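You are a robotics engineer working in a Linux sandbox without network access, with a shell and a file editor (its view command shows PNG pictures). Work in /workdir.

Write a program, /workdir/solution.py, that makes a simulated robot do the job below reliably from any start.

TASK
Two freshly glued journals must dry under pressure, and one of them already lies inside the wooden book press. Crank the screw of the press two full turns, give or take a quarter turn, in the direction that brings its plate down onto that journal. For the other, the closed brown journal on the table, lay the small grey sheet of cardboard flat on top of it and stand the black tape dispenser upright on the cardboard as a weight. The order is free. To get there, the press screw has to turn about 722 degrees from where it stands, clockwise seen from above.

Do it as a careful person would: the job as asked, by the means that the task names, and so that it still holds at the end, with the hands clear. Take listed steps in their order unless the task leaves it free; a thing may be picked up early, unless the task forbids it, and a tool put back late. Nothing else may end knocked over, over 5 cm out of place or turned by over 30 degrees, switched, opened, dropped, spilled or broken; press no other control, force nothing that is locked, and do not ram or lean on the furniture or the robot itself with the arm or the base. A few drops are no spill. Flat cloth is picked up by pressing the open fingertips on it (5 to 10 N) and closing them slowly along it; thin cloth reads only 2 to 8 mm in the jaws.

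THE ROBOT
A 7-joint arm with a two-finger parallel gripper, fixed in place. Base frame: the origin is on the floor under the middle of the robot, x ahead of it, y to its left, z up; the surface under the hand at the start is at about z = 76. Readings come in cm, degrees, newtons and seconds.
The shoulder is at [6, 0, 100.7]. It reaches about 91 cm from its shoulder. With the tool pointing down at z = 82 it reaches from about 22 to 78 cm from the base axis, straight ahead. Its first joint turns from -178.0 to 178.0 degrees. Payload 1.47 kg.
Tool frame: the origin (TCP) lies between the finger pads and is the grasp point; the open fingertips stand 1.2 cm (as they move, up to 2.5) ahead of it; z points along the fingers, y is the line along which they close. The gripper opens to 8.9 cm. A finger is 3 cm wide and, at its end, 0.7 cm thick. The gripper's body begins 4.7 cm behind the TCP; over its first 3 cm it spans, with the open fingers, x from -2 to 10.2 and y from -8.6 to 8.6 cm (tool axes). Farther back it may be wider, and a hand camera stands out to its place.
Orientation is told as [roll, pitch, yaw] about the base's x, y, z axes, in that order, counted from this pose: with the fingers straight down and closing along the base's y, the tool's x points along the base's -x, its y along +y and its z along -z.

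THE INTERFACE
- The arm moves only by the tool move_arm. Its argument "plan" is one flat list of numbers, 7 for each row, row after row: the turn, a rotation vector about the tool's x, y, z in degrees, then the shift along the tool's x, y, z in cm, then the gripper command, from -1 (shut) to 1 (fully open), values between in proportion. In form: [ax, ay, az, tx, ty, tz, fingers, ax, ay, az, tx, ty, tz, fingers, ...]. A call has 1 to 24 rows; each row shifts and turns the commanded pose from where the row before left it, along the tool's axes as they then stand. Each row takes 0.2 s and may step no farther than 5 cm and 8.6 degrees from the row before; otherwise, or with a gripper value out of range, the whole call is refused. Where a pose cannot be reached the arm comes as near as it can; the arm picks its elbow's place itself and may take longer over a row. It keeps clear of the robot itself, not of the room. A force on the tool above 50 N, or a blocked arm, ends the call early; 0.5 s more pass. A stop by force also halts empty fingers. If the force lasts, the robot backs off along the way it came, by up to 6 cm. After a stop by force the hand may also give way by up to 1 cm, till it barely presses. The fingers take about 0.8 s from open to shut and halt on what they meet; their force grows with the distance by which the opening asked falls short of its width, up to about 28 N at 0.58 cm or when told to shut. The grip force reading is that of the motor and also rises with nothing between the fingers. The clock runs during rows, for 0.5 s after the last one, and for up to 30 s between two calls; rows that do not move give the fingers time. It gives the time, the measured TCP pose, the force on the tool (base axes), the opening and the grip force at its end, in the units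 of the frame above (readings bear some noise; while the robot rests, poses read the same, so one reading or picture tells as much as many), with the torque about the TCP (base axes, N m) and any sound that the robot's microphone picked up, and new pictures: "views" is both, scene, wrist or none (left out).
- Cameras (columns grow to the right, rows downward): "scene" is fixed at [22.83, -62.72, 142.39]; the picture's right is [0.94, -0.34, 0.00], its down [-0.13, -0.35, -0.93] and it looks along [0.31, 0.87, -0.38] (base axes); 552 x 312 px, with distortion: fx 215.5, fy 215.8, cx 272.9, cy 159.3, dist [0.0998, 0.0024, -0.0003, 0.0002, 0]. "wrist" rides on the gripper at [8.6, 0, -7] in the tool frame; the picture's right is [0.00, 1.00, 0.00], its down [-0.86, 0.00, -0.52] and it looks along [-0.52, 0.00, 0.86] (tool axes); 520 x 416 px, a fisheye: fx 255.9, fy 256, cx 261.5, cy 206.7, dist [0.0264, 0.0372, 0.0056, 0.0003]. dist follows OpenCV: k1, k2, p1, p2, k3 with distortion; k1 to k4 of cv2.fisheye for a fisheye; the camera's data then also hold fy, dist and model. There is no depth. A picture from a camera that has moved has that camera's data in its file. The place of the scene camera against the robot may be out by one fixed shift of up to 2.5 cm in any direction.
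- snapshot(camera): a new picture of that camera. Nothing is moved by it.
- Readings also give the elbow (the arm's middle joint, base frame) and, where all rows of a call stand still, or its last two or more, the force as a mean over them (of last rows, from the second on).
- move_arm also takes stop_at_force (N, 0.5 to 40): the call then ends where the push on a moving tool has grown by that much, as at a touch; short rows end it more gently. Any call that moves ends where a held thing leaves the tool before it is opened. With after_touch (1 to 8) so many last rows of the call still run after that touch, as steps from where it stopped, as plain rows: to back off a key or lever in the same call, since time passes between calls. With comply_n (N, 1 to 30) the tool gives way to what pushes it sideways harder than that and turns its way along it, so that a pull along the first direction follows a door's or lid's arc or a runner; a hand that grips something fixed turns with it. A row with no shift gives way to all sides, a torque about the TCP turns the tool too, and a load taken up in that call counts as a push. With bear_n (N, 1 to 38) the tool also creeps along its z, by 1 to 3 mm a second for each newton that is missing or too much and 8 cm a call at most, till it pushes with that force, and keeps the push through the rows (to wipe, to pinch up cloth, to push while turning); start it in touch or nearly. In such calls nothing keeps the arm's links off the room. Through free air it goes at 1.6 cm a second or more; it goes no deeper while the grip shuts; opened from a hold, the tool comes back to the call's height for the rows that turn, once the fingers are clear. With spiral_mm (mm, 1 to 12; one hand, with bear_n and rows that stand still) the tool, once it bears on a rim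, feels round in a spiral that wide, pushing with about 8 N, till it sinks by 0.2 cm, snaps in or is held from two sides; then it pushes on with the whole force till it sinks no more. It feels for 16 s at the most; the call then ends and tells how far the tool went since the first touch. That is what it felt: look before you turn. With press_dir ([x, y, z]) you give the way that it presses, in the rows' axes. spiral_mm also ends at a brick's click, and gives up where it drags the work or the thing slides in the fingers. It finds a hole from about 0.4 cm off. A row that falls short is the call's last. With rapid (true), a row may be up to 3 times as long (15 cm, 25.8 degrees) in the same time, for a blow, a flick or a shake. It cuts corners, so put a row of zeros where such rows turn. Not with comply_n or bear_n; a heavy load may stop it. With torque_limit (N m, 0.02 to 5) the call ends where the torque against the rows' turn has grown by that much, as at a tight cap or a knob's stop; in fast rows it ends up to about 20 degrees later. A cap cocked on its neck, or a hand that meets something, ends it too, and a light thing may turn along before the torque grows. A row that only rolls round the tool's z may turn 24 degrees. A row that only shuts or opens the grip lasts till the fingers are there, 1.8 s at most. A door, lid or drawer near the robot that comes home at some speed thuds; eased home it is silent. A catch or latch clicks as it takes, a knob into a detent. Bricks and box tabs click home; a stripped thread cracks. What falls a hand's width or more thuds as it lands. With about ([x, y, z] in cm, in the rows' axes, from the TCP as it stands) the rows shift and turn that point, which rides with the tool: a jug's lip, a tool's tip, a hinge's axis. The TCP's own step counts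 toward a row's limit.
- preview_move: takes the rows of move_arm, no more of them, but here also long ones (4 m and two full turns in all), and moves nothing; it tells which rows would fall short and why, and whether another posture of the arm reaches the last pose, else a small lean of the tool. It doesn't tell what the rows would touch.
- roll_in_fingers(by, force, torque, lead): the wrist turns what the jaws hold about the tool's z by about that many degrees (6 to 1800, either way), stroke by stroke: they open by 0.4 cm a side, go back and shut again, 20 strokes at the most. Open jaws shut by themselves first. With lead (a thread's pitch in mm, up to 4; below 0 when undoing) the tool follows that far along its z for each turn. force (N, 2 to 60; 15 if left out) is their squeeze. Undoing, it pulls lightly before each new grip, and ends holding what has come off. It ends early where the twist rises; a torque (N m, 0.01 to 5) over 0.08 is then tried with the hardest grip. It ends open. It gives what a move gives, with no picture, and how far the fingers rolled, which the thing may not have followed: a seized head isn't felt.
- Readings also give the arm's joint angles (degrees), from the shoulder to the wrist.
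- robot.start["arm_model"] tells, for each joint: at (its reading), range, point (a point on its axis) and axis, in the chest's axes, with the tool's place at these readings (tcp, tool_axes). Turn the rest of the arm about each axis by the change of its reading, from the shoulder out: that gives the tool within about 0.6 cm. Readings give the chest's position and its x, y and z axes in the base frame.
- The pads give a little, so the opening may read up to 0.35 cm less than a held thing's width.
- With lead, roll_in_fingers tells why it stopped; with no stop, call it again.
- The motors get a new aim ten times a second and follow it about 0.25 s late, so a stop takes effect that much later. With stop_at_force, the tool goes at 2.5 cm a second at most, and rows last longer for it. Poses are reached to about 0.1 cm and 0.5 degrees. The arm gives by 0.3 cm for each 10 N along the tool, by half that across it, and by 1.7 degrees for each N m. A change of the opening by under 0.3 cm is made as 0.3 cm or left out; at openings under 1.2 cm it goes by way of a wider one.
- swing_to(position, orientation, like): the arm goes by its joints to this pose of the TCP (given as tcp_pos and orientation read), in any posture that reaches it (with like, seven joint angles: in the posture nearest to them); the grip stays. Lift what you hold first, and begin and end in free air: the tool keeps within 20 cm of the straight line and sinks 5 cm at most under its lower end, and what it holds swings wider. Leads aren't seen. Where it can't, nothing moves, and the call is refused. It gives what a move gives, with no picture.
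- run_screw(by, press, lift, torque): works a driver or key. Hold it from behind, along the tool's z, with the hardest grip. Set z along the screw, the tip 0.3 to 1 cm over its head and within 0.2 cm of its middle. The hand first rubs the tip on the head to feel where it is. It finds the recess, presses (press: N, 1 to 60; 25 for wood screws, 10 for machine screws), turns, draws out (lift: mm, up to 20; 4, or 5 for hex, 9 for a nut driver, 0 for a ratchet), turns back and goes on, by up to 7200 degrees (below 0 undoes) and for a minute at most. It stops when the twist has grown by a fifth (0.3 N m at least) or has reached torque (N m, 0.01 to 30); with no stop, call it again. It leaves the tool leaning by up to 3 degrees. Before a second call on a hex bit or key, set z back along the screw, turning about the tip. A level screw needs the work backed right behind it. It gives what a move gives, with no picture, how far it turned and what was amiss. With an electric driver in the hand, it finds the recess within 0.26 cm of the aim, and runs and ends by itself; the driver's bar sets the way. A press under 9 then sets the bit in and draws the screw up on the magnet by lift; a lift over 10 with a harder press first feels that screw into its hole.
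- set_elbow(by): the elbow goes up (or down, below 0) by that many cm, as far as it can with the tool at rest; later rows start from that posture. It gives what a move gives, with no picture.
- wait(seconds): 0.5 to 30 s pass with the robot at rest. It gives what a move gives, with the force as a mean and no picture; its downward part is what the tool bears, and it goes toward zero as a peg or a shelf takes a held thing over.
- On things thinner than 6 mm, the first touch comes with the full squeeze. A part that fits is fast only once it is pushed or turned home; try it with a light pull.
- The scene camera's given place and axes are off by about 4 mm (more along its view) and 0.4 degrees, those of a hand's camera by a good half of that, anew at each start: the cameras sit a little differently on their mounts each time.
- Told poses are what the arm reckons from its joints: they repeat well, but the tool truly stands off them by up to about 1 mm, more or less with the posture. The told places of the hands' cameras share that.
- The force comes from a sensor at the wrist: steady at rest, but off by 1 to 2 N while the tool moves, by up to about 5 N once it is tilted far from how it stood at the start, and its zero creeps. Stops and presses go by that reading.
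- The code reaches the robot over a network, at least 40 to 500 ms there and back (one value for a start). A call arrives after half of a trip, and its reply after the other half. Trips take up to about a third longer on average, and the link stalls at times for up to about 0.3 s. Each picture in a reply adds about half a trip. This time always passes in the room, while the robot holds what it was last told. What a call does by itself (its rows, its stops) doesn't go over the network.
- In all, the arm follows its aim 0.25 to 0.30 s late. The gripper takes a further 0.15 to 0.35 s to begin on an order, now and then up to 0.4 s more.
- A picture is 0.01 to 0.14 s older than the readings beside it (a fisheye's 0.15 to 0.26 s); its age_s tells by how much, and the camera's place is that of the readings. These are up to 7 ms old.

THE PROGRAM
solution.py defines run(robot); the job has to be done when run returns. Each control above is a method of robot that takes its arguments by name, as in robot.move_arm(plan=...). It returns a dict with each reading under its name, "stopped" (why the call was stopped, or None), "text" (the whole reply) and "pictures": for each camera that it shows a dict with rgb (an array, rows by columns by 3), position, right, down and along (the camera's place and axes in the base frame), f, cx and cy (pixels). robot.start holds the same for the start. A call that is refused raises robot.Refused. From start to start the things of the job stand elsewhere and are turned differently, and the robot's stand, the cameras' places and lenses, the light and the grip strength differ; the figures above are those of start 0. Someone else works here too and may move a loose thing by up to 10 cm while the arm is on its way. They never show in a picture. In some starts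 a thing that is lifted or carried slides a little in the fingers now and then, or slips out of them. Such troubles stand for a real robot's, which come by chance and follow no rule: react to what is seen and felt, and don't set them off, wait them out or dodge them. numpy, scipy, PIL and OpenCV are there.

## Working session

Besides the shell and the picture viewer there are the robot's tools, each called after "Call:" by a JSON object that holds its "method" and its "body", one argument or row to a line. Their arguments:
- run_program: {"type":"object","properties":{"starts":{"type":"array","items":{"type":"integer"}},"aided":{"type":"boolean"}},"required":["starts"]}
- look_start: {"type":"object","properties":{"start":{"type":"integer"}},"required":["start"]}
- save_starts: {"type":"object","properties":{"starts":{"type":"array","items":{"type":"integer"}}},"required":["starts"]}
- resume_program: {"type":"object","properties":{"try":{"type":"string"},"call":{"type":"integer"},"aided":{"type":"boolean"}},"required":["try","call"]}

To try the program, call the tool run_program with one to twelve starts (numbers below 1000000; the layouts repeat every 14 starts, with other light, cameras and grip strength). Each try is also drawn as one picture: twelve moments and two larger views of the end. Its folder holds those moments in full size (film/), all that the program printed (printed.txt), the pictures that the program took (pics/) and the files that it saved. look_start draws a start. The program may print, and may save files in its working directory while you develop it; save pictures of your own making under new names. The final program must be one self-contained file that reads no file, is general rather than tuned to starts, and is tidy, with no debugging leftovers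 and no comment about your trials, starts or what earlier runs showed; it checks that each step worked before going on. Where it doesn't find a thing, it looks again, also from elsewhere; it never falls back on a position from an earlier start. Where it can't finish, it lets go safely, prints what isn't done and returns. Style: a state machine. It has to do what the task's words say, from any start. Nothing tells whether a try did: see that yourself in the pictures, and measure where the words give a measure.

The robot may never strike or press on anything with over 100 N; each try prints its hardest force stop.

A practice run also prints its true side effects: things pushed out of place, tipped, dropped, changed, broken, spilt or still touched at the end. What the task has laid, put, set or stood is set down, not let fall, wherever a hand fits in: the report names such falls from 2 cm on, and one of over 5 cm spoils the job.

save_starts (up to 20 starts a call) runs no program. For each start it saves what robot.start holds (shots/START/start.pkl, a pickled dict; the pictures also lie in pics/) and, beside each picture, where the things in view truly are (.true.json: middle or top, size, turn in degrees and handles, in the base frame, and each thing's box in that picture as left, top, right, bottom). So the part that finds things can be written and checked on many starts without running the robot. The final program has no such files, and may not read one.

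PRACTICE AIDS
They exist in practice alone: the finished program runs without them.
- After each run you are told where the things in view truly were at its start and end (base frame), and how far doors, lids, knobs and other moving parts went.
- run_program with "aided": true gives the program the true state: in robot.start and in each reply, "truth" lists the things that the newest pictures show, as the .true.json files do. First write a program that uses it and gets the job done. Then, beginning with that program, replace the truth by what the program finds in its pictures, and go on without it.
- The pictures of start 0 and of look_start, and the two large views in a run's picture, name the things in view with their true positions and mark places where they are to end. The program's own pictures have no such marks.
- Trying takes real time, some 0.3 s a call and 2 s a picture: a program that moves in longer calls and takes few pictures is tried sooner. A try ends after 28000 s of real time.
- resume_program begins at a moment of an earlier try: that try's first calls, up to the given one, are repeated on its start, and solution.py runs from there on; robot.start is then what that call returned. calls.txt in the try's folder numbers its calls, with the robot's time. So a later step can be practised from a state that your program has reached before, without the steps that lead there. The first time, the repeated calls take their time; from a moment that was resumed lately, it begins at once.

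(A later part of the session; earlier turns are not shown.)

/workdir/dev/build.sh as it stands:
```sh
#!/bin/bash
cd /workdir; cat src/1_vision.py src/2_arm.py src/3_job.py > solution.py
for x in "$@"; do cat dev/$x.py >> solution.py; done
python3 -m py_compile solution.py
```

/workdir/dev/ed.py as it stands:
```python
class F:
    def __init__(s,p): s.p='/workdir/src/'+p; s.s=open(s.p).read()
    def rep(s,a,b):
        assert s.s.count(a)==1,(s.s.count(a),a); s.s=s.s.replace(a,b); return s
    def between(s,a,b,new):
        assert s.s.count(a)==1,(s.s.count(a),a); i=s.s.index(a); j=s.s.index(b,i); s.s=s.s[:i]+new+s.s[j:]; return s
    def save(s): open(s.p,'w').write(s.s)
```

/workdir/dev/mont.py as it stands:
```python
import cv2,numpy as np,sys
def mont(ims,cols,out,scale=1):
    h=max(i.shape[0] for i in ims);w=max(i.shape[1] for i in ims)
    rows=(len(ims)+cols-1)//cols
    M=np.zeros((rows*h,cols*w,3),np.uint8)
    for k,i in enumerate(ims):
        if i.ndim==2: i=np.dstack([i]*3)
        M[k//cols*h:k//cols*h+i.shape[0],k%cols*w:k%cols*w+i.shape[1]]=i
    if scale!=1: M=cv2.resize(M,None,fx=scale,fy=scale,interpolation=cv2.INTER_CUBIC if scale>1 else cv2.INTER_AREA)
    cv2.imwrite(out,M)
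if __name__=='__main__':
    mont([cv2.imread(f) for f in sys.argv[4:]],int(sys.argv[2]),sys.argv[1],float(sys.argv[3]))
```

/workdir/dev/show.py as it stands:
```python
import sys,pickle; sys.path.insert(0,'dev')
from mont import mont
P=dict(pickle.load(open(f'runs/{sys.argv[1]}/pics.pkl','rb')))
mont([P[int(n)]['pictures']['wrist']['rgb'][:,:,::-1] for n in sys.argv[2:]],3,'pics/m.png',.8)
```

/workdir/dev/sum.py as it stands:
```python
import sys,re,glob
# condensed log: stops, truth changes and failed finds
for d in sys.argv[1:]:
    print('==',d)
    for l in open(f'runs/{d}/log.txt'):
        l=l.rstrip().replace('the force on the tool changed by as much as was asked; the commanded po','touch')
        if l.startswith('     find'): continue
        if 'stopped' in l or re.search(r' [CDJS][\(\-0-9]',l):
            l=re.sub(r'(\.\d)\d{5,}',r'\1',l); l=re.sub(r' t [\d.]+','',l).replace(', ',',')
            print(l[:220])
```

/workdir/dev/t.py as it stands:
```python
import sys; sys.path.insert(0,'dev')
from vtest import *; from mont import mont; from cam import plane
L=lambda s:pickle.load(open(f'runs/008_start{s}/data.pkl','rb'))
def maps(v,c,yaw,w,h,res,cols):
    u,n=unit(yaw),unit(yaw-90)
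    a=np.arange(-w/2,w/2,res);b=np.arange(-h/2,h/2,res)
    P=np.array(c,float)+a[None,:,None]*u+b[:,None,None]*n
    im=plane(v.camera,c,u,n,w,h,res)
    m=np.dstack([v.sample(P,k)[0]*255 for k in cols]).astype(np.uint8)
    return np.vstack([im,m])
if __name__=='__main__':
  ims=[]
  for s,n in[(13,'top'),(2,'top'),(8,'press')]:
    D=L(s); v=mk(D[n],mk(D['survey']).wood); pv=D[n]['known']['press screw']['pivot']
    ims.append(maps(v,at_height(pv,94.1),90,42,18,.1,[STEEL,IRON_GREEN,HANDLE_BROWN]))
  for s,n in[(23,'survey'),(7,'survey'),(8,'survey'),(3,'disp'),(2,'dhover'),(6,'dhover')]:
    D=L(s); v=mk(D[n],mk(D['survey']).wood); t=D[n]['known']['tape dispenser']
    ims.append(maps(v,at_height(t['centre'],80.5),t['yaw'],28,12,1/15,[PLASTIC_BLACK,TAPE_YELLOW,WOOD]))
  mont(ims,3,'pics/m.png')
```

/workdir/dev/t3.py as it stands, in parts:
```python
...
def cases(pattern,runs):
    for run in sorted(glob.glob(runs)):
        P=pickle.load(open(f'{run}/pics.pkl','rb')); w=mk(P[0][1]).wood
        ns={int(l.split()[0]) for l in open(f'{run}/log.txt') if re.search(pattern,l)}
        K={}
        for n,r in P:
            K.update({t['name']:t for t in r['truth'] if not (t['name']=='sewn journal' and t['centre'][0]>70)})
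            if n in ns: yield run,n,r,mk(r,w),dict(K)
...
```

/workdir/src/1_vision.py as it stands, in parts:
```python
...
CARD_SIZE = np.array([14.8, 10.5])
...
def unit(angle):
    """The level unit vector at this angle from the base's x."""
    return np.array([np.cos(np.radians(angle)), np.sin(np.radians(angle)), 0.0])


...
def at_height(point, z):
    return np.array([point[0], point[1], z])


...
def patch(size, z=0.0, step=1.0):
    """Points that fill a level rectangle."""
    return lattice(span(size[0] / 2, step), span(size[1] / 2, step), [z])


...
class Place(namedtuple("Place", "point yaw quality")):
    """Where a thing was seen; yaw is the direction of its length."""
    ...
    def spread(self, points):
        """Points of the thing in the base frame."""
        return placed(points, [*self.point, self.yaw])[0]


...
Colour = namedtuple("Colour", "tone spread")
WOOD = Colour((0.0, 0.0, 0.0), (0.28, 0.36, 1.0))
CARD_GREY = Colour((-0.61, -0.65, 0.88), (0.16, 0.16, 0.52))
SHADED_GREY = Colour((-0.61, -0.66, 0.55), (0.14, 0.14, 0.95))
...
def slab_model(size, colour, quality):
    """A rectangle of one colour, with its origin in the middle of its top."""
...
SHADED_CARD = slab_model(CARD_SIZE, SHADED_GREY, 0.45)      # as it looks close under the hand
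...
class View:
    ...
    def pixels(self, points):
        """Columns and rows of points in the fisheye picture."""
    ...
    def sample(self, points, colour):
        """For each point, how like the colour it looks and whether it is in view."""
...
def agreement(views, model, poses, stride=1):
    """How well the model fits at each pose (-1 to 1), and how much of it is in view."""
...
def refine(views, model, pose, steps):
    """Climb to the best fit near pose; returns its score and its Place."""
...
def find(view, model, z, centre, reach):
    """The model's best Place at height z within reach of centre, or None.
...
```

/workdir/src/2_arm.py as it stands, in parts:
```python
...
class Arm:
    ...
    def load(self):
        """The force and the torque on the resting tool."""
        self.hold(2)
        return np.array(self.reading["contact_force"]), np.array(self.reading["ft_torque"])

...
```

Call:
{"method": "run_program", "body": {
  "starts": [7,8,9,10,11,12,13],
  "aided": true
}}

```text
start 7: the program ran to its end; ended at 283 s after 108 calls; force stops 0; side effects: none; picture: runs/012_start7/film.png
truly, at the start (base frame, cm): press screw middle [74.9, -4.2, 98.9], turned to 1278.0 degrees (shut 0.0, open 2925.0); grey board middle [53.8, 33.1, 76.1], turned -93.0 degrees; sewn journal middle [29.9, 8.5, 76.9], turned -6.0 degrees; tape dispenser middle [31.2, -11.0, 79.6], turned -12.0 degrees
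truly, at the end (base frame, cm): press screw middle [73.9, -4.3, 97.4], turned to 1954.3 degrees (shut 0.0, open 2925.0); grey board middle [30.2, 8.5, 78.3], turned 175.0 degrees; sewn journal middle [29.9, 8.5, 76.9], turned -6.0 degrees; tape dispenser middle [30.4, 8.5, 82.0], turned 84.0 degrees; brown journal front board middle [30.0, 8.5, 78.1], turned to -0.0 degrees (shut 0.0, open 175.0)
truly, parts that move: press screw turns from 0 (shut) to 2925 (open) degrees: 1278 at the start, 1278 to 1954.3 on the way, 1954.3 at the end; brown journal front board turns from 0 (shut) to 175 (open) degrees: -0 at the start, -0 to -0 on the way, -0 at the end; press platen slides from 0 (shut) to 65 (open) mm: 28.4 at the start, 28.4 to 43.4 on the way, 43.4 at the end; fifth signature turns from 0 (shut) to 175 (open) degrees: -0 at the start, -0 to -0 on the way, -0 at the end; fourth signature turns from 0 (shut) to 175 (open) degrees: -0 at the start, -0 to -0 on the way, -0 at the end; second signature turns from 0 (shut) to 175 (open) degrees: -0 at the start, -0 to -0 on the way, -0 at the end; third signature turns from 0 (shut) to 175 (open) degrees: -0 at the start, -0 to -0 on the way, -0 at the end
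Done: the screw went 676 degrees, and the brown journal is weighted.

start 8: the program ran to its end; ended at 275 s after 108 calls; force stops 0; side effects: none; picture: runs/012_start8/film.png
truly, at the start (base frame, cm): press screw middle [74.9, 0.8, 98.9], turned to 1278.0 degrees (shut 0.0, open 2925.0); grey board middle [51.6, 37.5, 76.1], turned -70.0 degrees; sewn journal middle [35.2, 19.4, 76.9], turned 87.0 degrees; tape dispenser middle [38.1, -10.5, 79.6], turned -18.0 degrees
truly, at the end (base frame, cm): press screw middle [74.0, 0.8, 97.4], turned to 1956.8 degrees (shut 0.0, open 2925.0); grey board middle [34.6, 19.0, 78.3], turned -92.0 degrees; sewn journal middle [35.2, 19.4, 76.9], turned 87.0 degrees; tape dispenser middle [34.3, 19.5, 82.0], turned -2.0 degrees; brown journal front board middle [35.2, 19.5, 78.1], turned to -0.0 degrees (shut 0.0, open 175.0)
truly, parts that move: press screw turns from 0 (shut) to 2925 (open) degrees: 1278 at the start, 1277.5 to 1956.8 on the way, 1956.8 at the end; brown journal front board turns from 0 (shut) to 175 (open) degrees: -0 at the start, -0 to -0 on the way, -0 at the end; press platen slides from 0 (shut) to 65 (open) mm: 28.4 at the start, 28.4 to 43.5 on the way, 43.5 at the end; fifth signature turns from 0 (shut) to 175 (open) degrees: -0 at the start, -0 to -0 on the way, -0 at the end; fourth signature turns from 0 (shut) to 175 (open) degrees: -0 at the start, -0 to -0 on the way, -0 at the end; second signature turns from 0 (shut) to 175 (open) degrees: -0 at the start, -0 to -0 on the way, -0 at the end; third signature turns from 0 (shut) to 175 (open) degrees: -0 at the start, -0 to -0 on the way, -0 at the end; cover spine turns from 90 (shut) to 0 (open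) degrees: -0 at the start, -0 to -0 on the way, -0 at the end
Done: the screw went 679 degrees, and the brown journal is weighted.

start 9: the program ran to its end; ended at 266 s after 109 calls; force stops 0; side effects: none; picture: runs/012_start9/film.png
truly, at the start (base frame, cm): press screw middle [79.9, -9.2, 98.9], turned to 1278.0 degrees (shut 0.0, open 2925.0); grey board middle [56.9, 20.1, 76.1], turned 6.0 degrees; sewn journal middle [48.0, -1.0, 76.9], turned -90.0 degrees; tape dispenser middle [36.0, -20.4, 79.6], turned 1.0 degrees
truly, at the end (base frame, cm): press screw middle [79.0, -9.2, 97.4], turned to 1957.9 degrees (shut 0.0, open 2925.0); grey board middle [48.1, -0.8, 78.3], turned -90.0 degrees; sewn journal middle [48.0, -1.0, 76.9], turned -90.0 degrees; tape dispenser middle [48.1, -1.0, 82.0], turned -1.0 degrees; brown journal front board middle [48.0, -1.1, 78.1], turned to -0.0 degrees (shut 0.0, open 175.0)
truly, parts that move: press screw turns from 0 (shut) to 2925 (open) degrees: 1278 at the start, 1278 to 1957.9 on the way, 1957.9 at the end; brown journal front board turns from 0 (shut) to 175 (open) degrees: -0 at the start, -0 to -0 on the way, -0 at the end; press platen slides from 0 (shut) to 65 (open) mm: 28.4 at the start, 28.4 to 43.5 on the way, 43.5 at the end; fifth signature turns from 0 (shut) to 175 (open) degrees: -0 at the start, -0 to -0 on the way, -0 at the end; fourth signature turns from 0 (shut) to 175 (open) degrees: -0 at the start, -0 to -0 on the way, -0 at the end; third signature turns from 0 (shut) to 175 (open) degrees: -0 at the start, -0 to -0 on the way, -0 at the end; second signature turns from 0 (shut) to 175 (open) degrees: -0 at the start, -0 to -0 on the way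, -0 at the end
Done: the screw went 681 degrees, and the brown journal is weighted.

start 10: the program ran to its end; ended at 411 s after 200 calls; force stops 0; side effects: none; picture: runs/012_start10/film.png
truly, at the start (base frame, cm): press screw middle [74.9, 0.8, 98.9], turned to 1278.0 degrees (shut 0.0, open 2925.0); grey board middle [54.1, 32.8, 76.1], turned 174.0 degrees; sewn journal middle [28.7, 18.1, 76.9], turned 85.0 degrees; tape dispenser middle [41.7, -7.6, 79.6], turned -42.0 degrees; brown journal front board middle [28.7, 18.2, 78.1], turned to -0.0 degrees (shut 0.0, open 175.0)
truly, at the end (base frame, cm): press screw middle [73.9, 0.7, 97.4], turned to 1955.1 degrees (shut 0.0, open 2925.0); grey board middle [28.5, 18.0, 78.3], turned 85.0 degrees; sewn journal middle [28.7, 18.1, 76.9], turned 85.0 degrees; tape dispenser middle [28.5, 18.3, 82.0], turned -5.0 degrees; brown journal front board middle [28.7, 18.2, 78.1], turned to -0.0 degrees (shut 0.0, open 175.0)
truly, parts that move: press screw turns from 0 (shut) to 2925 (open) degrees: 1278 at the start, 1276.8 to 1955.1 on the way, 1955.1 at the end; brown journal front board turns from 0 (shut) to 175 (open) degrees: -0 at the start, -0 to -0 on the way, -0 at the end; press platen slides from 0 (shut) to 65 (open) mm: 28.4 at the start, 28.4 to 43.4 on the way, 43.4 at the end; fifth signature turns from 0 (shut) to 175 (open) degrees: -0 at the start, -0 to -0 on the way, -0 at the end; fourth signature turns from 0 (shut) to 175 (open) degrees: -0 at the start, -0 to -0 on the way, -0 at the end; second signature turns from 0 (shut) to 175 (open) degrees: -0 at the start, -0 to -0 on the way, -0 at the end; third signature turns from 0 (shut) to 175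 (open) degrees: -0 at the start, -0 to -0 on the way, -0 at the end; cover spine turns from 90 (shut) to 0 (open) degrees: -0 at the start, -0 to -0 on the way, -0 at the end
Done: the screw went 677 degrees, and the brown journal is weighted.

start 11: the program ran to its end; ended at 280 s after 108 calls; force stops 0; side effects: none; picture: runs/012_start11/film.png
truly, at the start (base frame, cm): press screw middle [74.9, -4.2, 98.9], turned to 1278.0 degrees (shut 0.0, open 2925.0); grey board middle [52.4, 25.1, 76.1], turned -54.0 degrees; sewn journal middle [43.0, 4.0, 76.9], turned -90.0 degrees; tape dispenser middle [37.4, -9.3, 79.6], turned 3.0 degrees
truly, at the end (base frame, cm): press screw middle [73.9, -4.2, 97.4], turned to 1955.5 degrees (shut 0.0, open 2925.0); grey board middle [43.1, 4.0, 78.3], turned -90.0 degrees; sewn journal middle [43.0, 4.0, 76.9], turned -90.0 degrees; tape dispenser middle [43.2, 4.0, 82.0], turned 0.0 degrees; brown journal front board middle [43.0, 3.9, 78.1], turned to -0.0 degrees (shut 0.0, open 175.0)
truly, parts that move: press screw turns from 0 (shut) to 2925 (open) degrees: 1278 at the start, 1278 to 1955.5 on the way, 1955.5 at the end; brown journal front board turns from 0 (shut) to 175 (open) degrees: -0 at the start, -0 to -0 on the way, -0 at the end; press platen slides from 0 (shut) to 65 (open) mm: 28.4 at the start, 28.4 to 43.5 on the way, 43.5 at the end; fifth signature turns from 0 (shut) to 175 (open) degrees: -0 at the start, -0 to -0 on the way, -0 at the end; fourth signature turns from 0 (shut) to 175 (open) degrees: -0 at the start, -0 to -0 on the way, -0 at the end; second signature turns from 0 (shut) to 175 (open) degrees: -0 at the start, -0 to -0 on the way,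 -0 at the end; third signature turns from 0 (shut) to 175 (open) degrees: -0 at the start, -0 to -0 on the way, -0 at the end
Done: the screw went 678 degrees, and the brown journal is weighted.

start 12: the program ran to its end; ended at 260 s after 108 calls; force stops 0; side effects: none; picture: runs/012_start12/film.png
truly, at the start (base frame, cm): press screw middle [74.9, -4.2, 98.9], turned to 1278.0 degrees (shut 0.0, open 2925.0); grey board middle [49.1, 34.9, 76.1], turned -99.0 degrees; sewn journal middle [34.3, 1.1, 76.9], turned 88.0 degrees; tape dispenser middle [29.5, -16.4, 79.6], turned 27.0 degrees
truly, at the end (base frame, cm): press screw middle [73.9, -4.2, 97.4], turned to 1955.6 degrees (shut 0.0, open 2925.0); grey board middle [34.2, 1.5, 78.3], turned 88.0 degrees; sewn journal middle [34.3, 1.1, 76.9], turned 88.0 degrees; tape dispenser middle [34.4, 1.7, 82.0], turned -3.0 degrees; brown journal front board middle [34.3, 1.2, 78.1], turned to -0.0 degrees (shut 0.0, open 175.0)
truly, parts that move: press screw turns from 0 (shut) to 2925 (open) degrees: 1278 at the start, 1278 to 1955.6 on the way, 1955.6 at the end; brown journal front board turns from 0 (shut) to 175 (open) degrees: -0 at the start, -0 to -0 on the way, -0 at the end; press platen slides from 0 (shut) to 65 (open) mm: 28.4 at the start, 28.4 to 43.5 on the way, 43.5 at the end; fifth signature turns from 0 (shut) to 175 (open) degrees: -0 at the start, -0 to -0 on the way, -0 at the end; fourth signature turns from 0 (shut) to 175 (open) degrees: -0 at the start, -0 to -0 on the way, -0 at the end; second signature turns from 0 (shut) to 175 (open) degrees: -0 at the start, -0 to -0 on the way, -0 at the end; third signature turns from 0 (shut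) to 175 (open) degrees: -0 at the start, -0 to -0 on the way, -0 at the end
Done: the screw went 678 degrees, and the brown journal is weighted.

start 13: the program ran to its end; ended at 287 s after 110 calls; force stops 0; side effects: none; picture: runs/012_start13/film.png
truly, at the start (base frame, cm): press screw middle [74.9, -4.2, 98.9], turned to 1278.0 degrees (shut 0.0, open 2925.0); grey board middle [54.1, 28.8, 76.1], turned -170.0 degrees; sewn journal middle [34.8, 17.9, 76.9], turned 179.0 degrees; tape dispenser middle [26.8, -2.8, 79.6], turned 75.0 degrees
truly, at the end (base frame, cm): press screw middle [73.9, -4.3, 97.4], turned to 1955.1 degrees (shut 0.0, open 2925.0); grey board middle [34.5, 18.2, 78.3], turned 179.0 degrees; sewn journal middle [34.8, 17.9, 76.9], turned 179.0 degrees; tape dispenser middle [34.7, 18.0, 82.0], turned 89.0 degrees; brown journal front board middle [34.7, 17.9, 78.1], turned to -0.0 degrees (shut 0.0, open 175.0)
truly, parts that move: press screw turns from 0 (shut) to 2925 (open) degrees: 1278 at the start, 1278 to 1955.1 on the way, 1955.1 at the end; brown journal front board turns from 0 (shut) to 175 (open) degrees: -0 at the start, -0 to -0 on the way, -0 at the end; press platen slides from 0 (shut) to 65 (open) mm: 28.4 at the start, 28.4 to 43.4 on the way, 43.4 at the end; fifth signature turns from 0 (shut) to 175 (open) degrees: -0 at the start, -0 to -0 on the way, -0 at the end; fourth signature turns from 0 (shut) to 175 (open) degrees: -0 at the start, -0 to -0 on the way, -0 at the end; second signature turns from 0 (shut) to 175 (open) degrees: -0 at the start, -0 to -0 on the way, -0 at the end; third signature turns from 0 (shut) to 175 (open) degrees: -0 at the start,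 -0 to -0 on the way, -0 at the end
Done: the screw went 677 degrees, and the brown journal is weighted.
```

```bash
cd /workdir && python3 dev/sum.py 012_start10 | cut -c1-170 | sed -n '1,60p'; grep -E "turn_crank" runs/012_start9/log.txt | tail -12 | cut -c1-200
```

```text
== 012_start10
1 survey/swing [42.0,12.0,120.0] F [0.0,0.1,0.0] op 8.89   S0.0 C([54.1,32.8,76.1],174.0,0,76.0) J([28.7,18.1,76.9],85.0,0,76.0) D([41.7,-7.6,79.6],-42.0,0,76.0)
12 turn_crank/grip [77.4,9.1,105.1] F [-0.2,-2.1,0.1] op 2.52   S-1.2
14 turn_crank [74.4,-10.3,104.6] F [0.5,1.2,-0.4] op 2.8   S159.5
17 turn_crank/grip [74.4,-10.7,104.7] F [1.3,-2.9,0.3] op 2.52   S161.0
18 turn_crank/grip [74.4,-10.4,104.7] F [1.1,-1.9,0.2] op 2.8   S161.2
19 turn_crank [74.6,9.6,104.2] F [-1.1,-1.3,-0.4] op 2.8   S342.7
20 turn_crank/grip [74.6,9.7,104.3] F [0.0,0.2,-0.4] op 5.98   S342.9
22 turn_crank/grip [74.5,9.5,104.2] F [0.4,-2.0,0.1] op 2.48   S342.2
24 turn_crank [74.3,-10.3,104.0] F [0.0,0.4,-0.3] op 2.76   S519.7
27 turn_crank/grip [74.3,-10.7,103.8] F [-0.3,-3.0,0.5] op 2.52   S522.0
28 turn_crank/grip [74.3,-10.4,103.8] F [1.6,-2.6,-0.2] op 2.8   S522.4
29 turn_crank [69.9,8.4,103.6] F [-0.2,0.3,0.2] op 2.76 stopped in row 22: touch  S675.5
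30 turn_crank [70.4,8.4,103.6] F [0.1,0.4,-0.3] op 2.76 stopped in row 2: touchs  S677.0
50 slide_card/press_card/feel [54.1,33.0,80.4] F [0.3,0.0,0.1] op 8.89   C([49.5,39.6,76.1],173.0,0,76.0)
51 slide_card/press_card/feel [54.1,33.0,77.4] F [0.3,-0.3,0.7] op 8.89 stopped in row 17: touch
62 slide_card/press_card/feel [49.4,39.8,77.5] F [0.3,-0.2,0.4] op 8.89 stopped in row 17: touch  C([49.6,39.7,76.1],173.0,0,76.0)
64 slide_card/drag_card [25.6,47.0,77.4] F [2.4,-0.5,4.9] op 8.89   C([25.9,46.9,76.1],-180.0,0,76.0)
78 slide_card/press_card/feel [25.7,47.0,77.5] F [0.4,-0.2,0.5] op 8.89 stopped in row 17: touch
89 slide_card/press_card/feel [25.8,47.1,77.4] F [0.3,-0.3,0.9] op 8.89 stopped in row 17: touch  C([25.9,47.0,76.1],-180.0,0,76.0)
91 slide_card/drag_card [26.9,47.7,77.4] F [1.8,0.4,4.0] op 8.93   C([26.3,47.8,76.1],157.0,0,76.0)
92 slide_card/drag_card/look [26.9,47.7,77.4] F [1.5,0.2,4.3] op 8.93   C([26.2,47.8,76.1],157.0,0,76.0)
93 slide_card/leave_card/move [26.8,47.6,78.6] F [0.1,-0.2,-0.4] op 8.89   C([26.2,47.7,76.1],157.0,0,76.0)
105 slide_card/press_card/feel [26.1,47.8,77.5] F [0.5,-0.1,0.5] op 8.89 stopped in row 18: touch  C([26.2,47.8,76.1],157.0,0,76.0)
107 slide_card/drag_card [25.6,47.0,77.4] F [2.9,0.3,6.8] op 8.93   C([25.7,47.1,76.1],178.0,0,76.0)
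108 slide_card/drag_card/look [25.5,47.0,77.4] F [2.5,0.3,6.5] op 8.93   C([25.6,47.1,76.1],178.0,0,76.0)
109 slide_card/leave_card/move [25.1,46.9,78.6] F [0.4,-0.1,-0.3] op 8.89   C([25.5,47.0,76.1],178.0,0,76.0)
121 slide_card/press_card/feel [25.4,47.1,77.5] F [0.1,0.1,0.8] op 8.89 stopped in row 17: touch
132 slide_card/press_card/feel [25.4,47.1,77.5] F [0.4,-0.1,0.6] op 8.89 stopped in row 17: touch
143 slide_card/press_card/feel [25.4,47.1,77.5] F [0.4,-0.2,0.8] op 8.89 stopped in row 17: touch
145 slide_card/drag_card [26.8,47.7,77.4] F [2.3,0.4,4.6] op 8.93   C([25.5,47.6,76.1],163.0,0,76.0)
146 slide_card/drag_card/look [26.8,47.7,77.4] F [2.3,0.3,4.6] op 8.93   C([25.4,47.6,76.1],163.0,0,76.0)
147 slide_card/drag_card [22.5,47.7,77.4] F [1.6,-0.3,5.2] op 8.93   C([21.3,47.2,76.1],179.0,0,76.0)
149 slide_card/leave_card/move [22.4,47.5,78.5] F [0.5,0.0,0.3] op 8.89   C([21.2,47.1,76.1],179.0,0,76.0)
159 take_card/take/grip [15.9,47.1,76.2] F [0.3,0.0,0.2] op 0.24   C([21.2,47.1,76.3],179.0,0,76.1)
160 lay_card/carry [16.8,47.1,81.0] F [0.3,0.0,-0.2] op 0.24   C([21.6,47.0,78.9],179.0,24,76.6)
161 lay_card/carry [25.9,29.3,83.6] F [0.0,-0.1,-0.4] op 0.24   C([27.0,24.3,81.3],103.0,24,79.0)
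162 lay_card/carry [29.1,23.4,83.6] F [0.3,-0.1,-0.3] op 0.24   C([28.7,18.2,81.3],85.0,24,79.0)
164 lay_card/feel [29.1,23.4,82.7] F [0.0,-0.2,0.4] op 0.24 stopped in row 10: touch  C([28.7,18.2,80.4],85.0,24,78.2)
165 lay_card/lower_card/release/grip [29.1,23.4,82.7] F [0.0,0.0,-0.4] op 1.47   C([28.7,18.3,80.1],85.0,20,78.2)
166 lay_card/lower_card/move [29.0,22.8,83.5] F [0.2,0.0,0.0] op 3.01   C([28.6,18.1,80.2],85.0,20,78.2)
167 lay_card/lower_card [29.1,23.0,81.9] F [0.2,-0.3,-0.2] op 3.01   C([28.6,18.0,79.2],85.0,9,78.2)
168 lay_card/lower_card/move [29.4,26.5,81.8] F [-0.2,-0.1,-0.4] op 3.01   C([28.6,18.0,78.3],85.0,0,78.2)
184 take_dispenser/take/grip [41.6,-7.5,79.0] F [-2.3,-1.2,2.3] op 5.81   D([41.8,-7.5,79.6],-42.0,0,76.0)
185 take_dispenser/move [41.7,-7.4,80.0] F [0.4,-0.3,-6.1] op 5.81   D([41.8,-7.5,80.6],-42.0,0,77.0)
187 set_dispenser/carry [36.5,2.2,82.9] F [0.7,-0.6,-6.0] op 5.81   D([36.6,2.2,83.5],85.0,0,79.9)
188 set_dispenser/carry [28.5,18.2,83.0] F [0.1,-0.5,-5.9] op 5.81   D([28.6,18.2,83.6],-5.0,0,80.0)
189 set_dispenser/journal_has_moved/look [28.5,18.2,83.0] F [0.1,-0.4,-5.8] op 5.81   D([28.5,18.2,83.6],-5.0,0,80.0)
190 set_dispenser/feel [28.4,18.2,81.4] F [0.0,-0.7,-5.7] op 5.81 stopped in row 14: touch  D([28.5,18.2,82.1],-5.0,0,78.4)
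191 set_dispenser [28.5,18.2,81.4] F [-0.3,-0.5,-0.6] op 5.81   C([28.6,18.1,78.3],85.0,0,78.2) D([28.5,18.3,82.0],-5.0,0,78.4)
192 set_dispenser/release/grip [28.5,18.2,81.4] F [0.6,-0.3,0.2] op 8.15   C([28.5,18.0,78.3],85.0,0,78.2)
22 turn_crank/grip t 68.7 [81.1, -0.5, 104.3] F [0.0, 3.8, 0.9] op 2.48   S350.79999999999995
23 turn_crank/grip t 70.3 [81.2, -0.9, 104.3] F [-0.5, 1.9, 0.9] op 2.8   S352.0
24 turn_crank t 83.5 [78.3, -20.8, 103.9] F [1.5, 0.6, 0.6] op 2.76   S529.5
25 turn_crank/grip t 85.2 [78.3, -20.9, 103.9] F [0.3, 0.2, 0.3] op 5.95  
26 turn_crank/move t 88.3 [78.3, -20.6, 104.0] F [-0.1, 0.2, 0.8] op 5.95  
27 turn_crank/grip t 90.7 [78.3, -20.6, 103.9] F [-0.4, 2.4, 0.9] op 2.52   S528.0999999999999
28 turn_crank/grip t 92.3 [78.3, -20.7, 103.9] F [-0.6, 0.8, 0.2] op 2.8   S528.2
29 turn_crank t 104.0 [75.9, -1.6, 103.5] F [0.6, -0.1, 0.5] op 2.76 stopped in row 21: the force on the tool changed by as much as was asked; the commanded po  S678.5999999999999
30 turn_crank t 105.3 [76.4, -1.6, 103.6] F [0.6, 0.0, 0.6] op 2.76 stopped in row 2: the force on the tool changed by as much as was asked; the commanded pos  S679.9000000000001
31 turn_crank/grip t 107.0 [76.3, -1.7, 103.6] F [0.2, 0.1, 0.2] op 7.0  
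32 turn_crank/rise/move t 108.8 [76.3, -1.6, 118.0] F [0.4, 0.3, -0.1] op 7.0  
33 turn_crank/grip t 110.3 [76.3, -1.7, 118.0] F [0.3, 0.4, 0.5] op 8.89  
```

```bash
cd /workdir && grep -A2 -E "^(52|65|79|90|92|108|122|146|148) " runs/012_start10/log.txt | grep -E "look|find" | cut -c1-120; python3 dev/show.py 012_start10 63 65 79 90 146 148; python3 - <<'E'
import json
for t in json.load(open('shots/0/pics/000_scene.true.json'))['things']:
    if 'screw' in t['name']: print(t)
E
```

```text
52 slide_card/press_card/confirm/look t 145.0 [54.1, 33.0, 77.4] F [0.4, -0.3, 0.5] op 8.89  
     find SHADED_CARD 76.2 12.0 ([49.4, 39.6], 82.8, 0.82)
65 slide_card/drag_card/look t 169.4 [25.6, 47.0, 77.4] F [2.0, -0.7, 5.3] op 8.89  
     find SHADED_CARD 76.2 12.0 ([25.2, 45.8], 128.4, 0.6)
79 slide_card/press_card/confirm/look t 191.7 [25.7, 47.0, 77.5] F [0.4, -0.2, 0.5] op 8.89  
     find SHADED_CARD 76.2 12.0 ([24.8, 45.8], 125.0, 0.61)
90 slide_card/press_card/confirm/look t 210.9 [25.7, 47.0, 77.5] F [0.4, 0.3, 0.2] op 8.89  
     find SHADED_CARD 76.2 12.0 ([25.0, 45.7], 125.3, 0.59)
92 slide_card/drag_card/look t 214.6 [26.9, 47.7, 77.4] F [1.5, 0.2, 4.3] op 8.93   C([26.2, 47.8, 76.1], 157.0, 0, 76.0
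     find SHADED_CARD 76.2 12.0 ([26.3, 47.8], 67.4, 0.88)
108 slide_card/drag_card/look t 241.7 [25.5, 47.0, 77.4] F [2.5, 0.3, 6.5] op 8.93   C([25.6, 47.1, 76.1], 178.0, 0, 76.
     find SHADED_CARD 76.2 12.0 ([24.9, 45.6], 125.9, 0.6)
122 slide_card/press_card/confirm/look t 264.0 [25.4, 47.1, 77.5] F [0.2, -0.1, 0.7] op 8.89  
     find SHADED_CARD 76.2 12.0 ([24.8, 45.6], 126.5, 0.61)
146 slide_card/drag_card/look t 305.9 [26.8, 47.7, 77.4] F [2.3, 0.3, 4.6] op 8.93   C([25.4, 47.6, 76.1], 163.0, 0, 76.
     find SHADED_CARD 76.2 12.0 ([25.4, 47.5], 74.3, 0.79)
148 slide_card/drag_card/look t 308.4 [22.5, 47.7, 77.4] F [1.5, -0.7, 5.4] op 8.93  
     find SHADED_CARD 76.2 12.0 ([21.2, 47.2], 90.7, 0.69)
{'name': 'press screw', 'centre': [74.9, 0.8, 98.9], 'handles': [[77.6, 9.0, 104.3]], 'moves': 'turns', 'axis': [0.0, 0.0, -1.0], 'pivot': [74.5, -0.5, 99.8], 'now': 1278.0, 'shut_open': [0.0, 2925.0], 'box': [335, 160, 361, 218]}
```

View /workdir/pics/m.png

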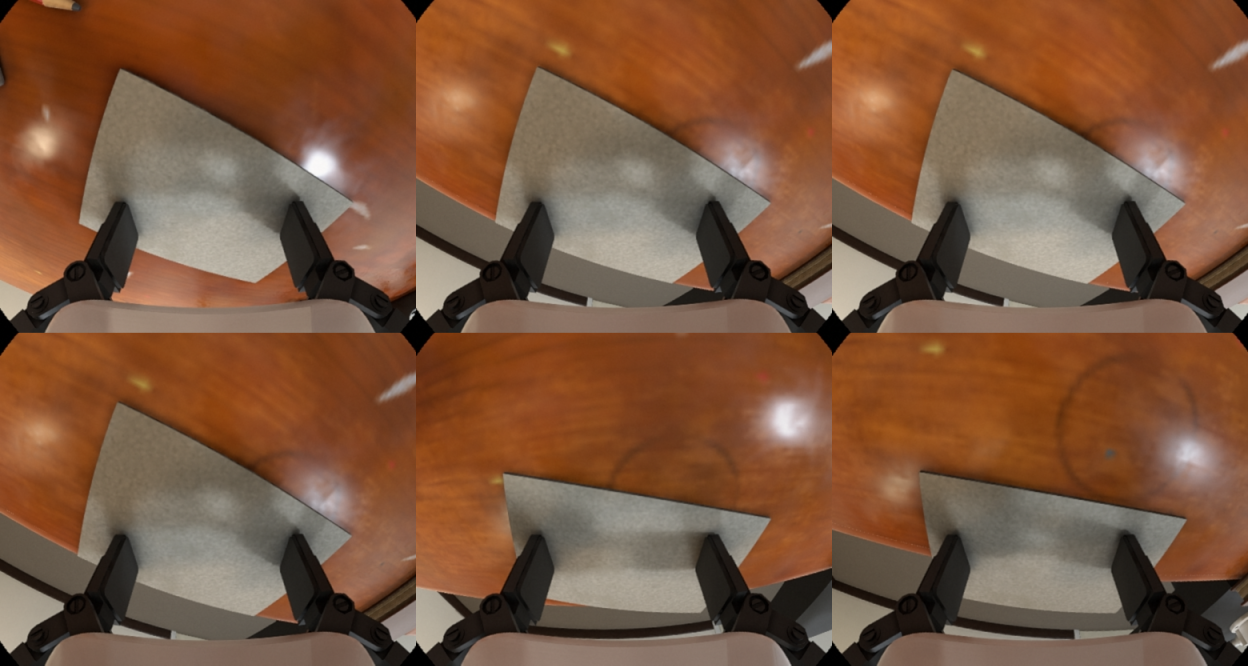

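```bash
cd /workdir && cat > dev/t5.py <<'E'
import sys; sys.path.insert(0,'dev')
from t3 import *
ims=[]
for run,n,r,v,K in cases('^(63|65|148) ','runs/012_start10'):
    C=K['grey board']; c=Place(at_height(C['centre'],76.22),C['yaw']+90,1)
    print(n,refine([v],SHADED_CARD,np.array([*c.point,c.yaw]),(.6,.6,0,5)))
    p=find(v,SHADED_CARD,76.22,c.point,12); print(p,agreement([v],SHADED_CARD,np.array([[*p.point,p.yaw]])))
    im=maps(v,c.point,c.yaw,26,20,.06,[WOOD,SHADED_GREY,CARD_GREY])
    v2=v; u,nn=unit(c.yaw),unit(c.yaw-90); a=np.arange(-13,13,.06);b=np.arange(-10,10,.06)
    P=c.point+a[None,:,None]*u+b[:,None,None]*nn
    seen=v.sample(P,WOOD)[1]; im[-len(b):][seen==0]//=4
    ims.append(im)
mont(ims,3,'pics/m.png')
E
python3 dev/t5.py
```

```text
63 (np.float64(0.556620866060257), Place(point=array([49.52, 39.84, 76.22]), yaw=263.04999999999995, quality=np.float64(0.7402963837698402)))
Place(point=array([49.53, 39.85, 76.22]), yaw=82.8236521881172, quality=np.float64(0.7409369913350895)) (array([0.56]), array([0.75]))
65 (np.float64(0.42474304139614105), Place(point=array([25.97, 47.05, 76.22]), yaw=-89.4, quality=np.float64(0.5573547251212364)))
Place(point=array([25.2 , 45.78, 76.22]), yaw=128.43378884016744, quality=np.float64(0.6000969239643642)) (array([0.42]), array([0.67]))
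148 (np.float64(0.4929093271493912), Place(point=array([21.22, 47.05, 76.22]), yaw=270.25, quality=np.float64(0.7041561816419875)))
Place(point=array([21.15, 47.05, 76.22]), yaw=90.72703107213394, quality=np.float64(0.7011201339108604)) (array([0.49]), array([0.61]))
```

View /workdir/pics/m.png

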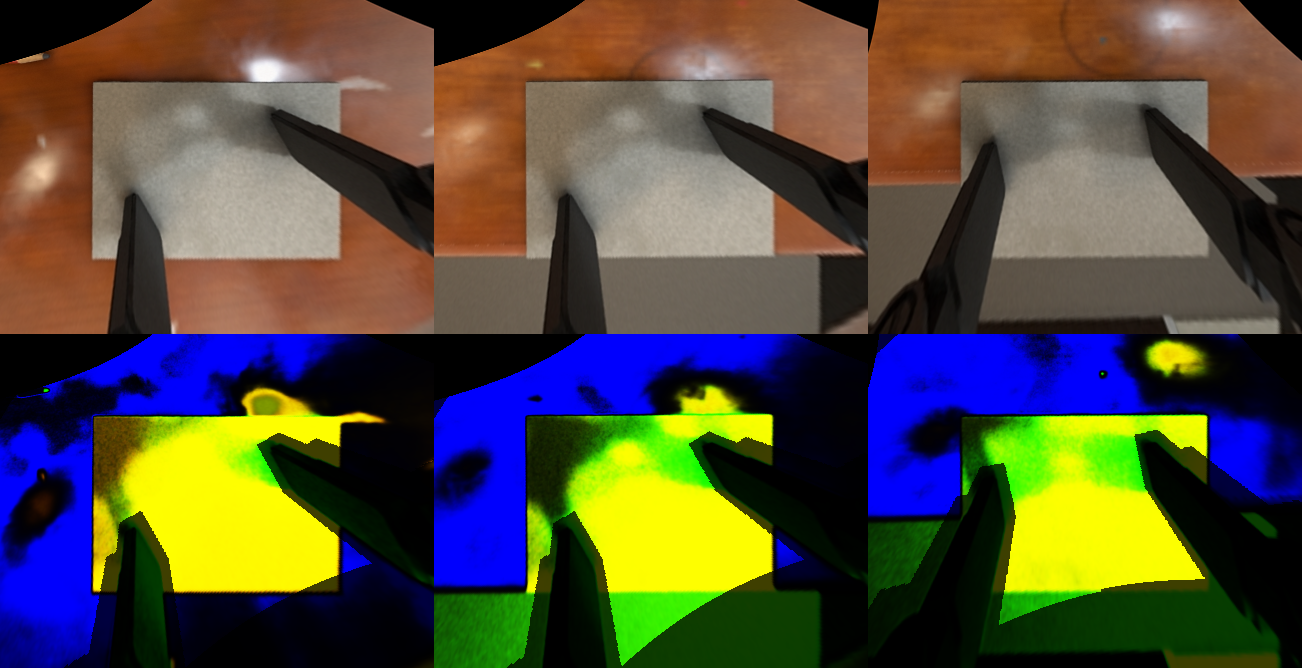

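```bash
cd /workdir && cat > dev/t6.py <<'E'
import sys; sys.path.insert(0,'dev')
from t3 import *
for pat,cols in (('(confirm|drag_card)/look',[SHADED_GREY,Colour((-0.60,-0.63,0.6),(0.17,0.24,1.0)),Colour((-0.59,-0.62,0.65),(0.19,0.27,1.0)),Colour((-0.59,-0.62,0.7),(0.19,0.27,.9))]),
   ('(approach_card|take_card).*/look ',[CARD_GREY,Colour((-0.60,-0.63,0.88),(0.18,0.22,0.55))])):
  T=[];Q=[]
  for run,n,r,v,K in cases(pat,'runs/01[0-2]_*'):
    C=K['grey board']; c=Place(at_height(C['centre'],76.22),C['yaw']+90,1)
    P=c.spread(patch(CARD_SIZE-2)); cc,rw=v.pixels(P); ok=v.sample(P,WOOD)[1]>0
    if ok.sum()<20: continue
    T.append(v.tones[rw[ok].astype(int),cc[ok].astype(int)])
    Q.append([refine([v],slab_model(CARD_SIZE,col,0),np.array([*c.point,c.yaw]),(.6,.6,0,5))[1].quality for col in cols])
  print(pat,len(Q)); print(np.percentile(np.vstack(T),[.2,2,50,98,99.8],axis=0).T); print(np.percentile(Q,[0,5,25,50],axis=0).T)
E
python3 dev/t6.py
```

```text
(confirm|drag_card)/look 90
[[-0.65 -0.64 -0.6  -0.52 -0.5 ]
 [-0.72 -0.7  -0.64 -0.53 -0.5 ]
 [-0.11  0.18  0.72  1.    1.11]]
[[0.54 0.56 0.69 0.78]
 [0.63 0.7  0.75 0.85]
 [0.64 0.69 0.75 0.85]
 [0.64 0.69 0.75 0.85]]
(approach_card|take_card).*/look  61
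[[-0.62 -0.62 -0.6  -0.57 -0.49]
 [-0.69 -0.68 -0.64 -0.59 -0.57]
 [ 0.48  0.52  0.84  0.92  0.95]]
[[0.72 0.78 0.93 0.96]
 [0.82 0.85 0.94 0.97]]
```

```bash
cd /workdir && cat > /tmp/e3.py <<'E'
import sys; sys.path.insert(0,'/workdir/dev')
from ed import F
F('1_vision.py').between('CARD_GREY = Colour','JOURNAL_BROWN = Colour','''CARD_GREY = Colour((-0.60, -0.63, 0.87), (0.18, 0.22, 0.54))
SHADED_GREY = Colour((-0.59, -0.62, 0.62), (0.18, 0.25, 1.0))
ANY_GREY = Colour((-0.60, -0.64, 0.30), (0.17, 0.24, 1.8))
''').save()
E
python3 /tmp/e3.py && dev/build.sh dbg && python3 dev/vtest.py all | grep -v "^beam\|^crank\|^edge"
```

```text
BAD disp disp 008_start13 [-0.47 -1.5  -0.54  0.81 76.  ]
BAD card hover 008_start23 [-2.53 -4.08  0.38  0.91 76.2 ]
BAD disp disp 008_start3 [-0.67 -1.43 -1.19  0.76 76.  ]
28.236879348754883
BAD card start 1 [-0.98 -1.3   0.25  0.81 76.2 ]
BAD journal start 1 [-0.85 -0.88  0.35  0.9  78.2 ]
MISS disp start 8
MISS disp start 23
MISS card start 40
MISS disp start 49
MISS disp start 51
card board       [-0.35  0.16  0.38] [-0.03  0.15  0.87] [-0.77  0.21  0.5 ] [0.94 0.99 1.  ] [76.2 76.2 76.2]
card hover       [-0.3   0.15  0.35] [-0.1   0.05  0.4 ] [-1.12 -0.35  0.3 ] [0.87 0.96 0.99] [76.2 76.2 76.2]
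card start       [-0.75 -0.22  0.32] [-0.95 -0.24  0.37] [-0.72  0.15  1.19] [0.69 0.88 0.95] [76.2 76.2 76.2]
card survey      [-0.28  0.14  0.55] [-0.4  -0.06  0.8 ] [-0.72  0.03  0.25] [0.91 0.94 0.97] [76.2 76.2 76.2]
disp dhover      [-0.07  0.1   0.85] [-0.22 -0.01  0.18] [-0.41  1.17  1.98] [0.72 0.76 0.91] [76. 76. 76.]
disp disp        [-1.15 -0.56  0.82] [-0.15  0.15  0.7 ] [-0.01  0.3   0.84] [0.85 0.9  0.96] [76. 76. 76.]
disp start       [-1.   -0.21  0.25] [-0.85 -0.09  0.72] [-2.63 -0.11  1.21] [0.5  0.72 0.92] [76. 76. 76.]
disp survey      [-0.2   0.39  0.73] [0.03 0.16 0.53] [-1.38 -0.52  1.55] [0.61 0.64 0.84] [76. 76. 76.]
journal journal  [-0.27  0.14  0.26] [-0.68 -0.04  0.75] [-0.89  0.    0.43] [0.87 0.93 0.98] [78.2 78.2 78.2]
journal start    [-0.73 -0.22  0.32] [-1.1  -0.2   0.52] [-0.89  0.04  0.97] [0.76 0.9  0.96] [78.2 78.2 78.2]
journal survey   [-0.08  0.23  0.6 ] [-0.2   0.08  0.68] [-0.29  0.    0.43] [0.85 0.9  0.93] [78.2 78.2 78.2]
```

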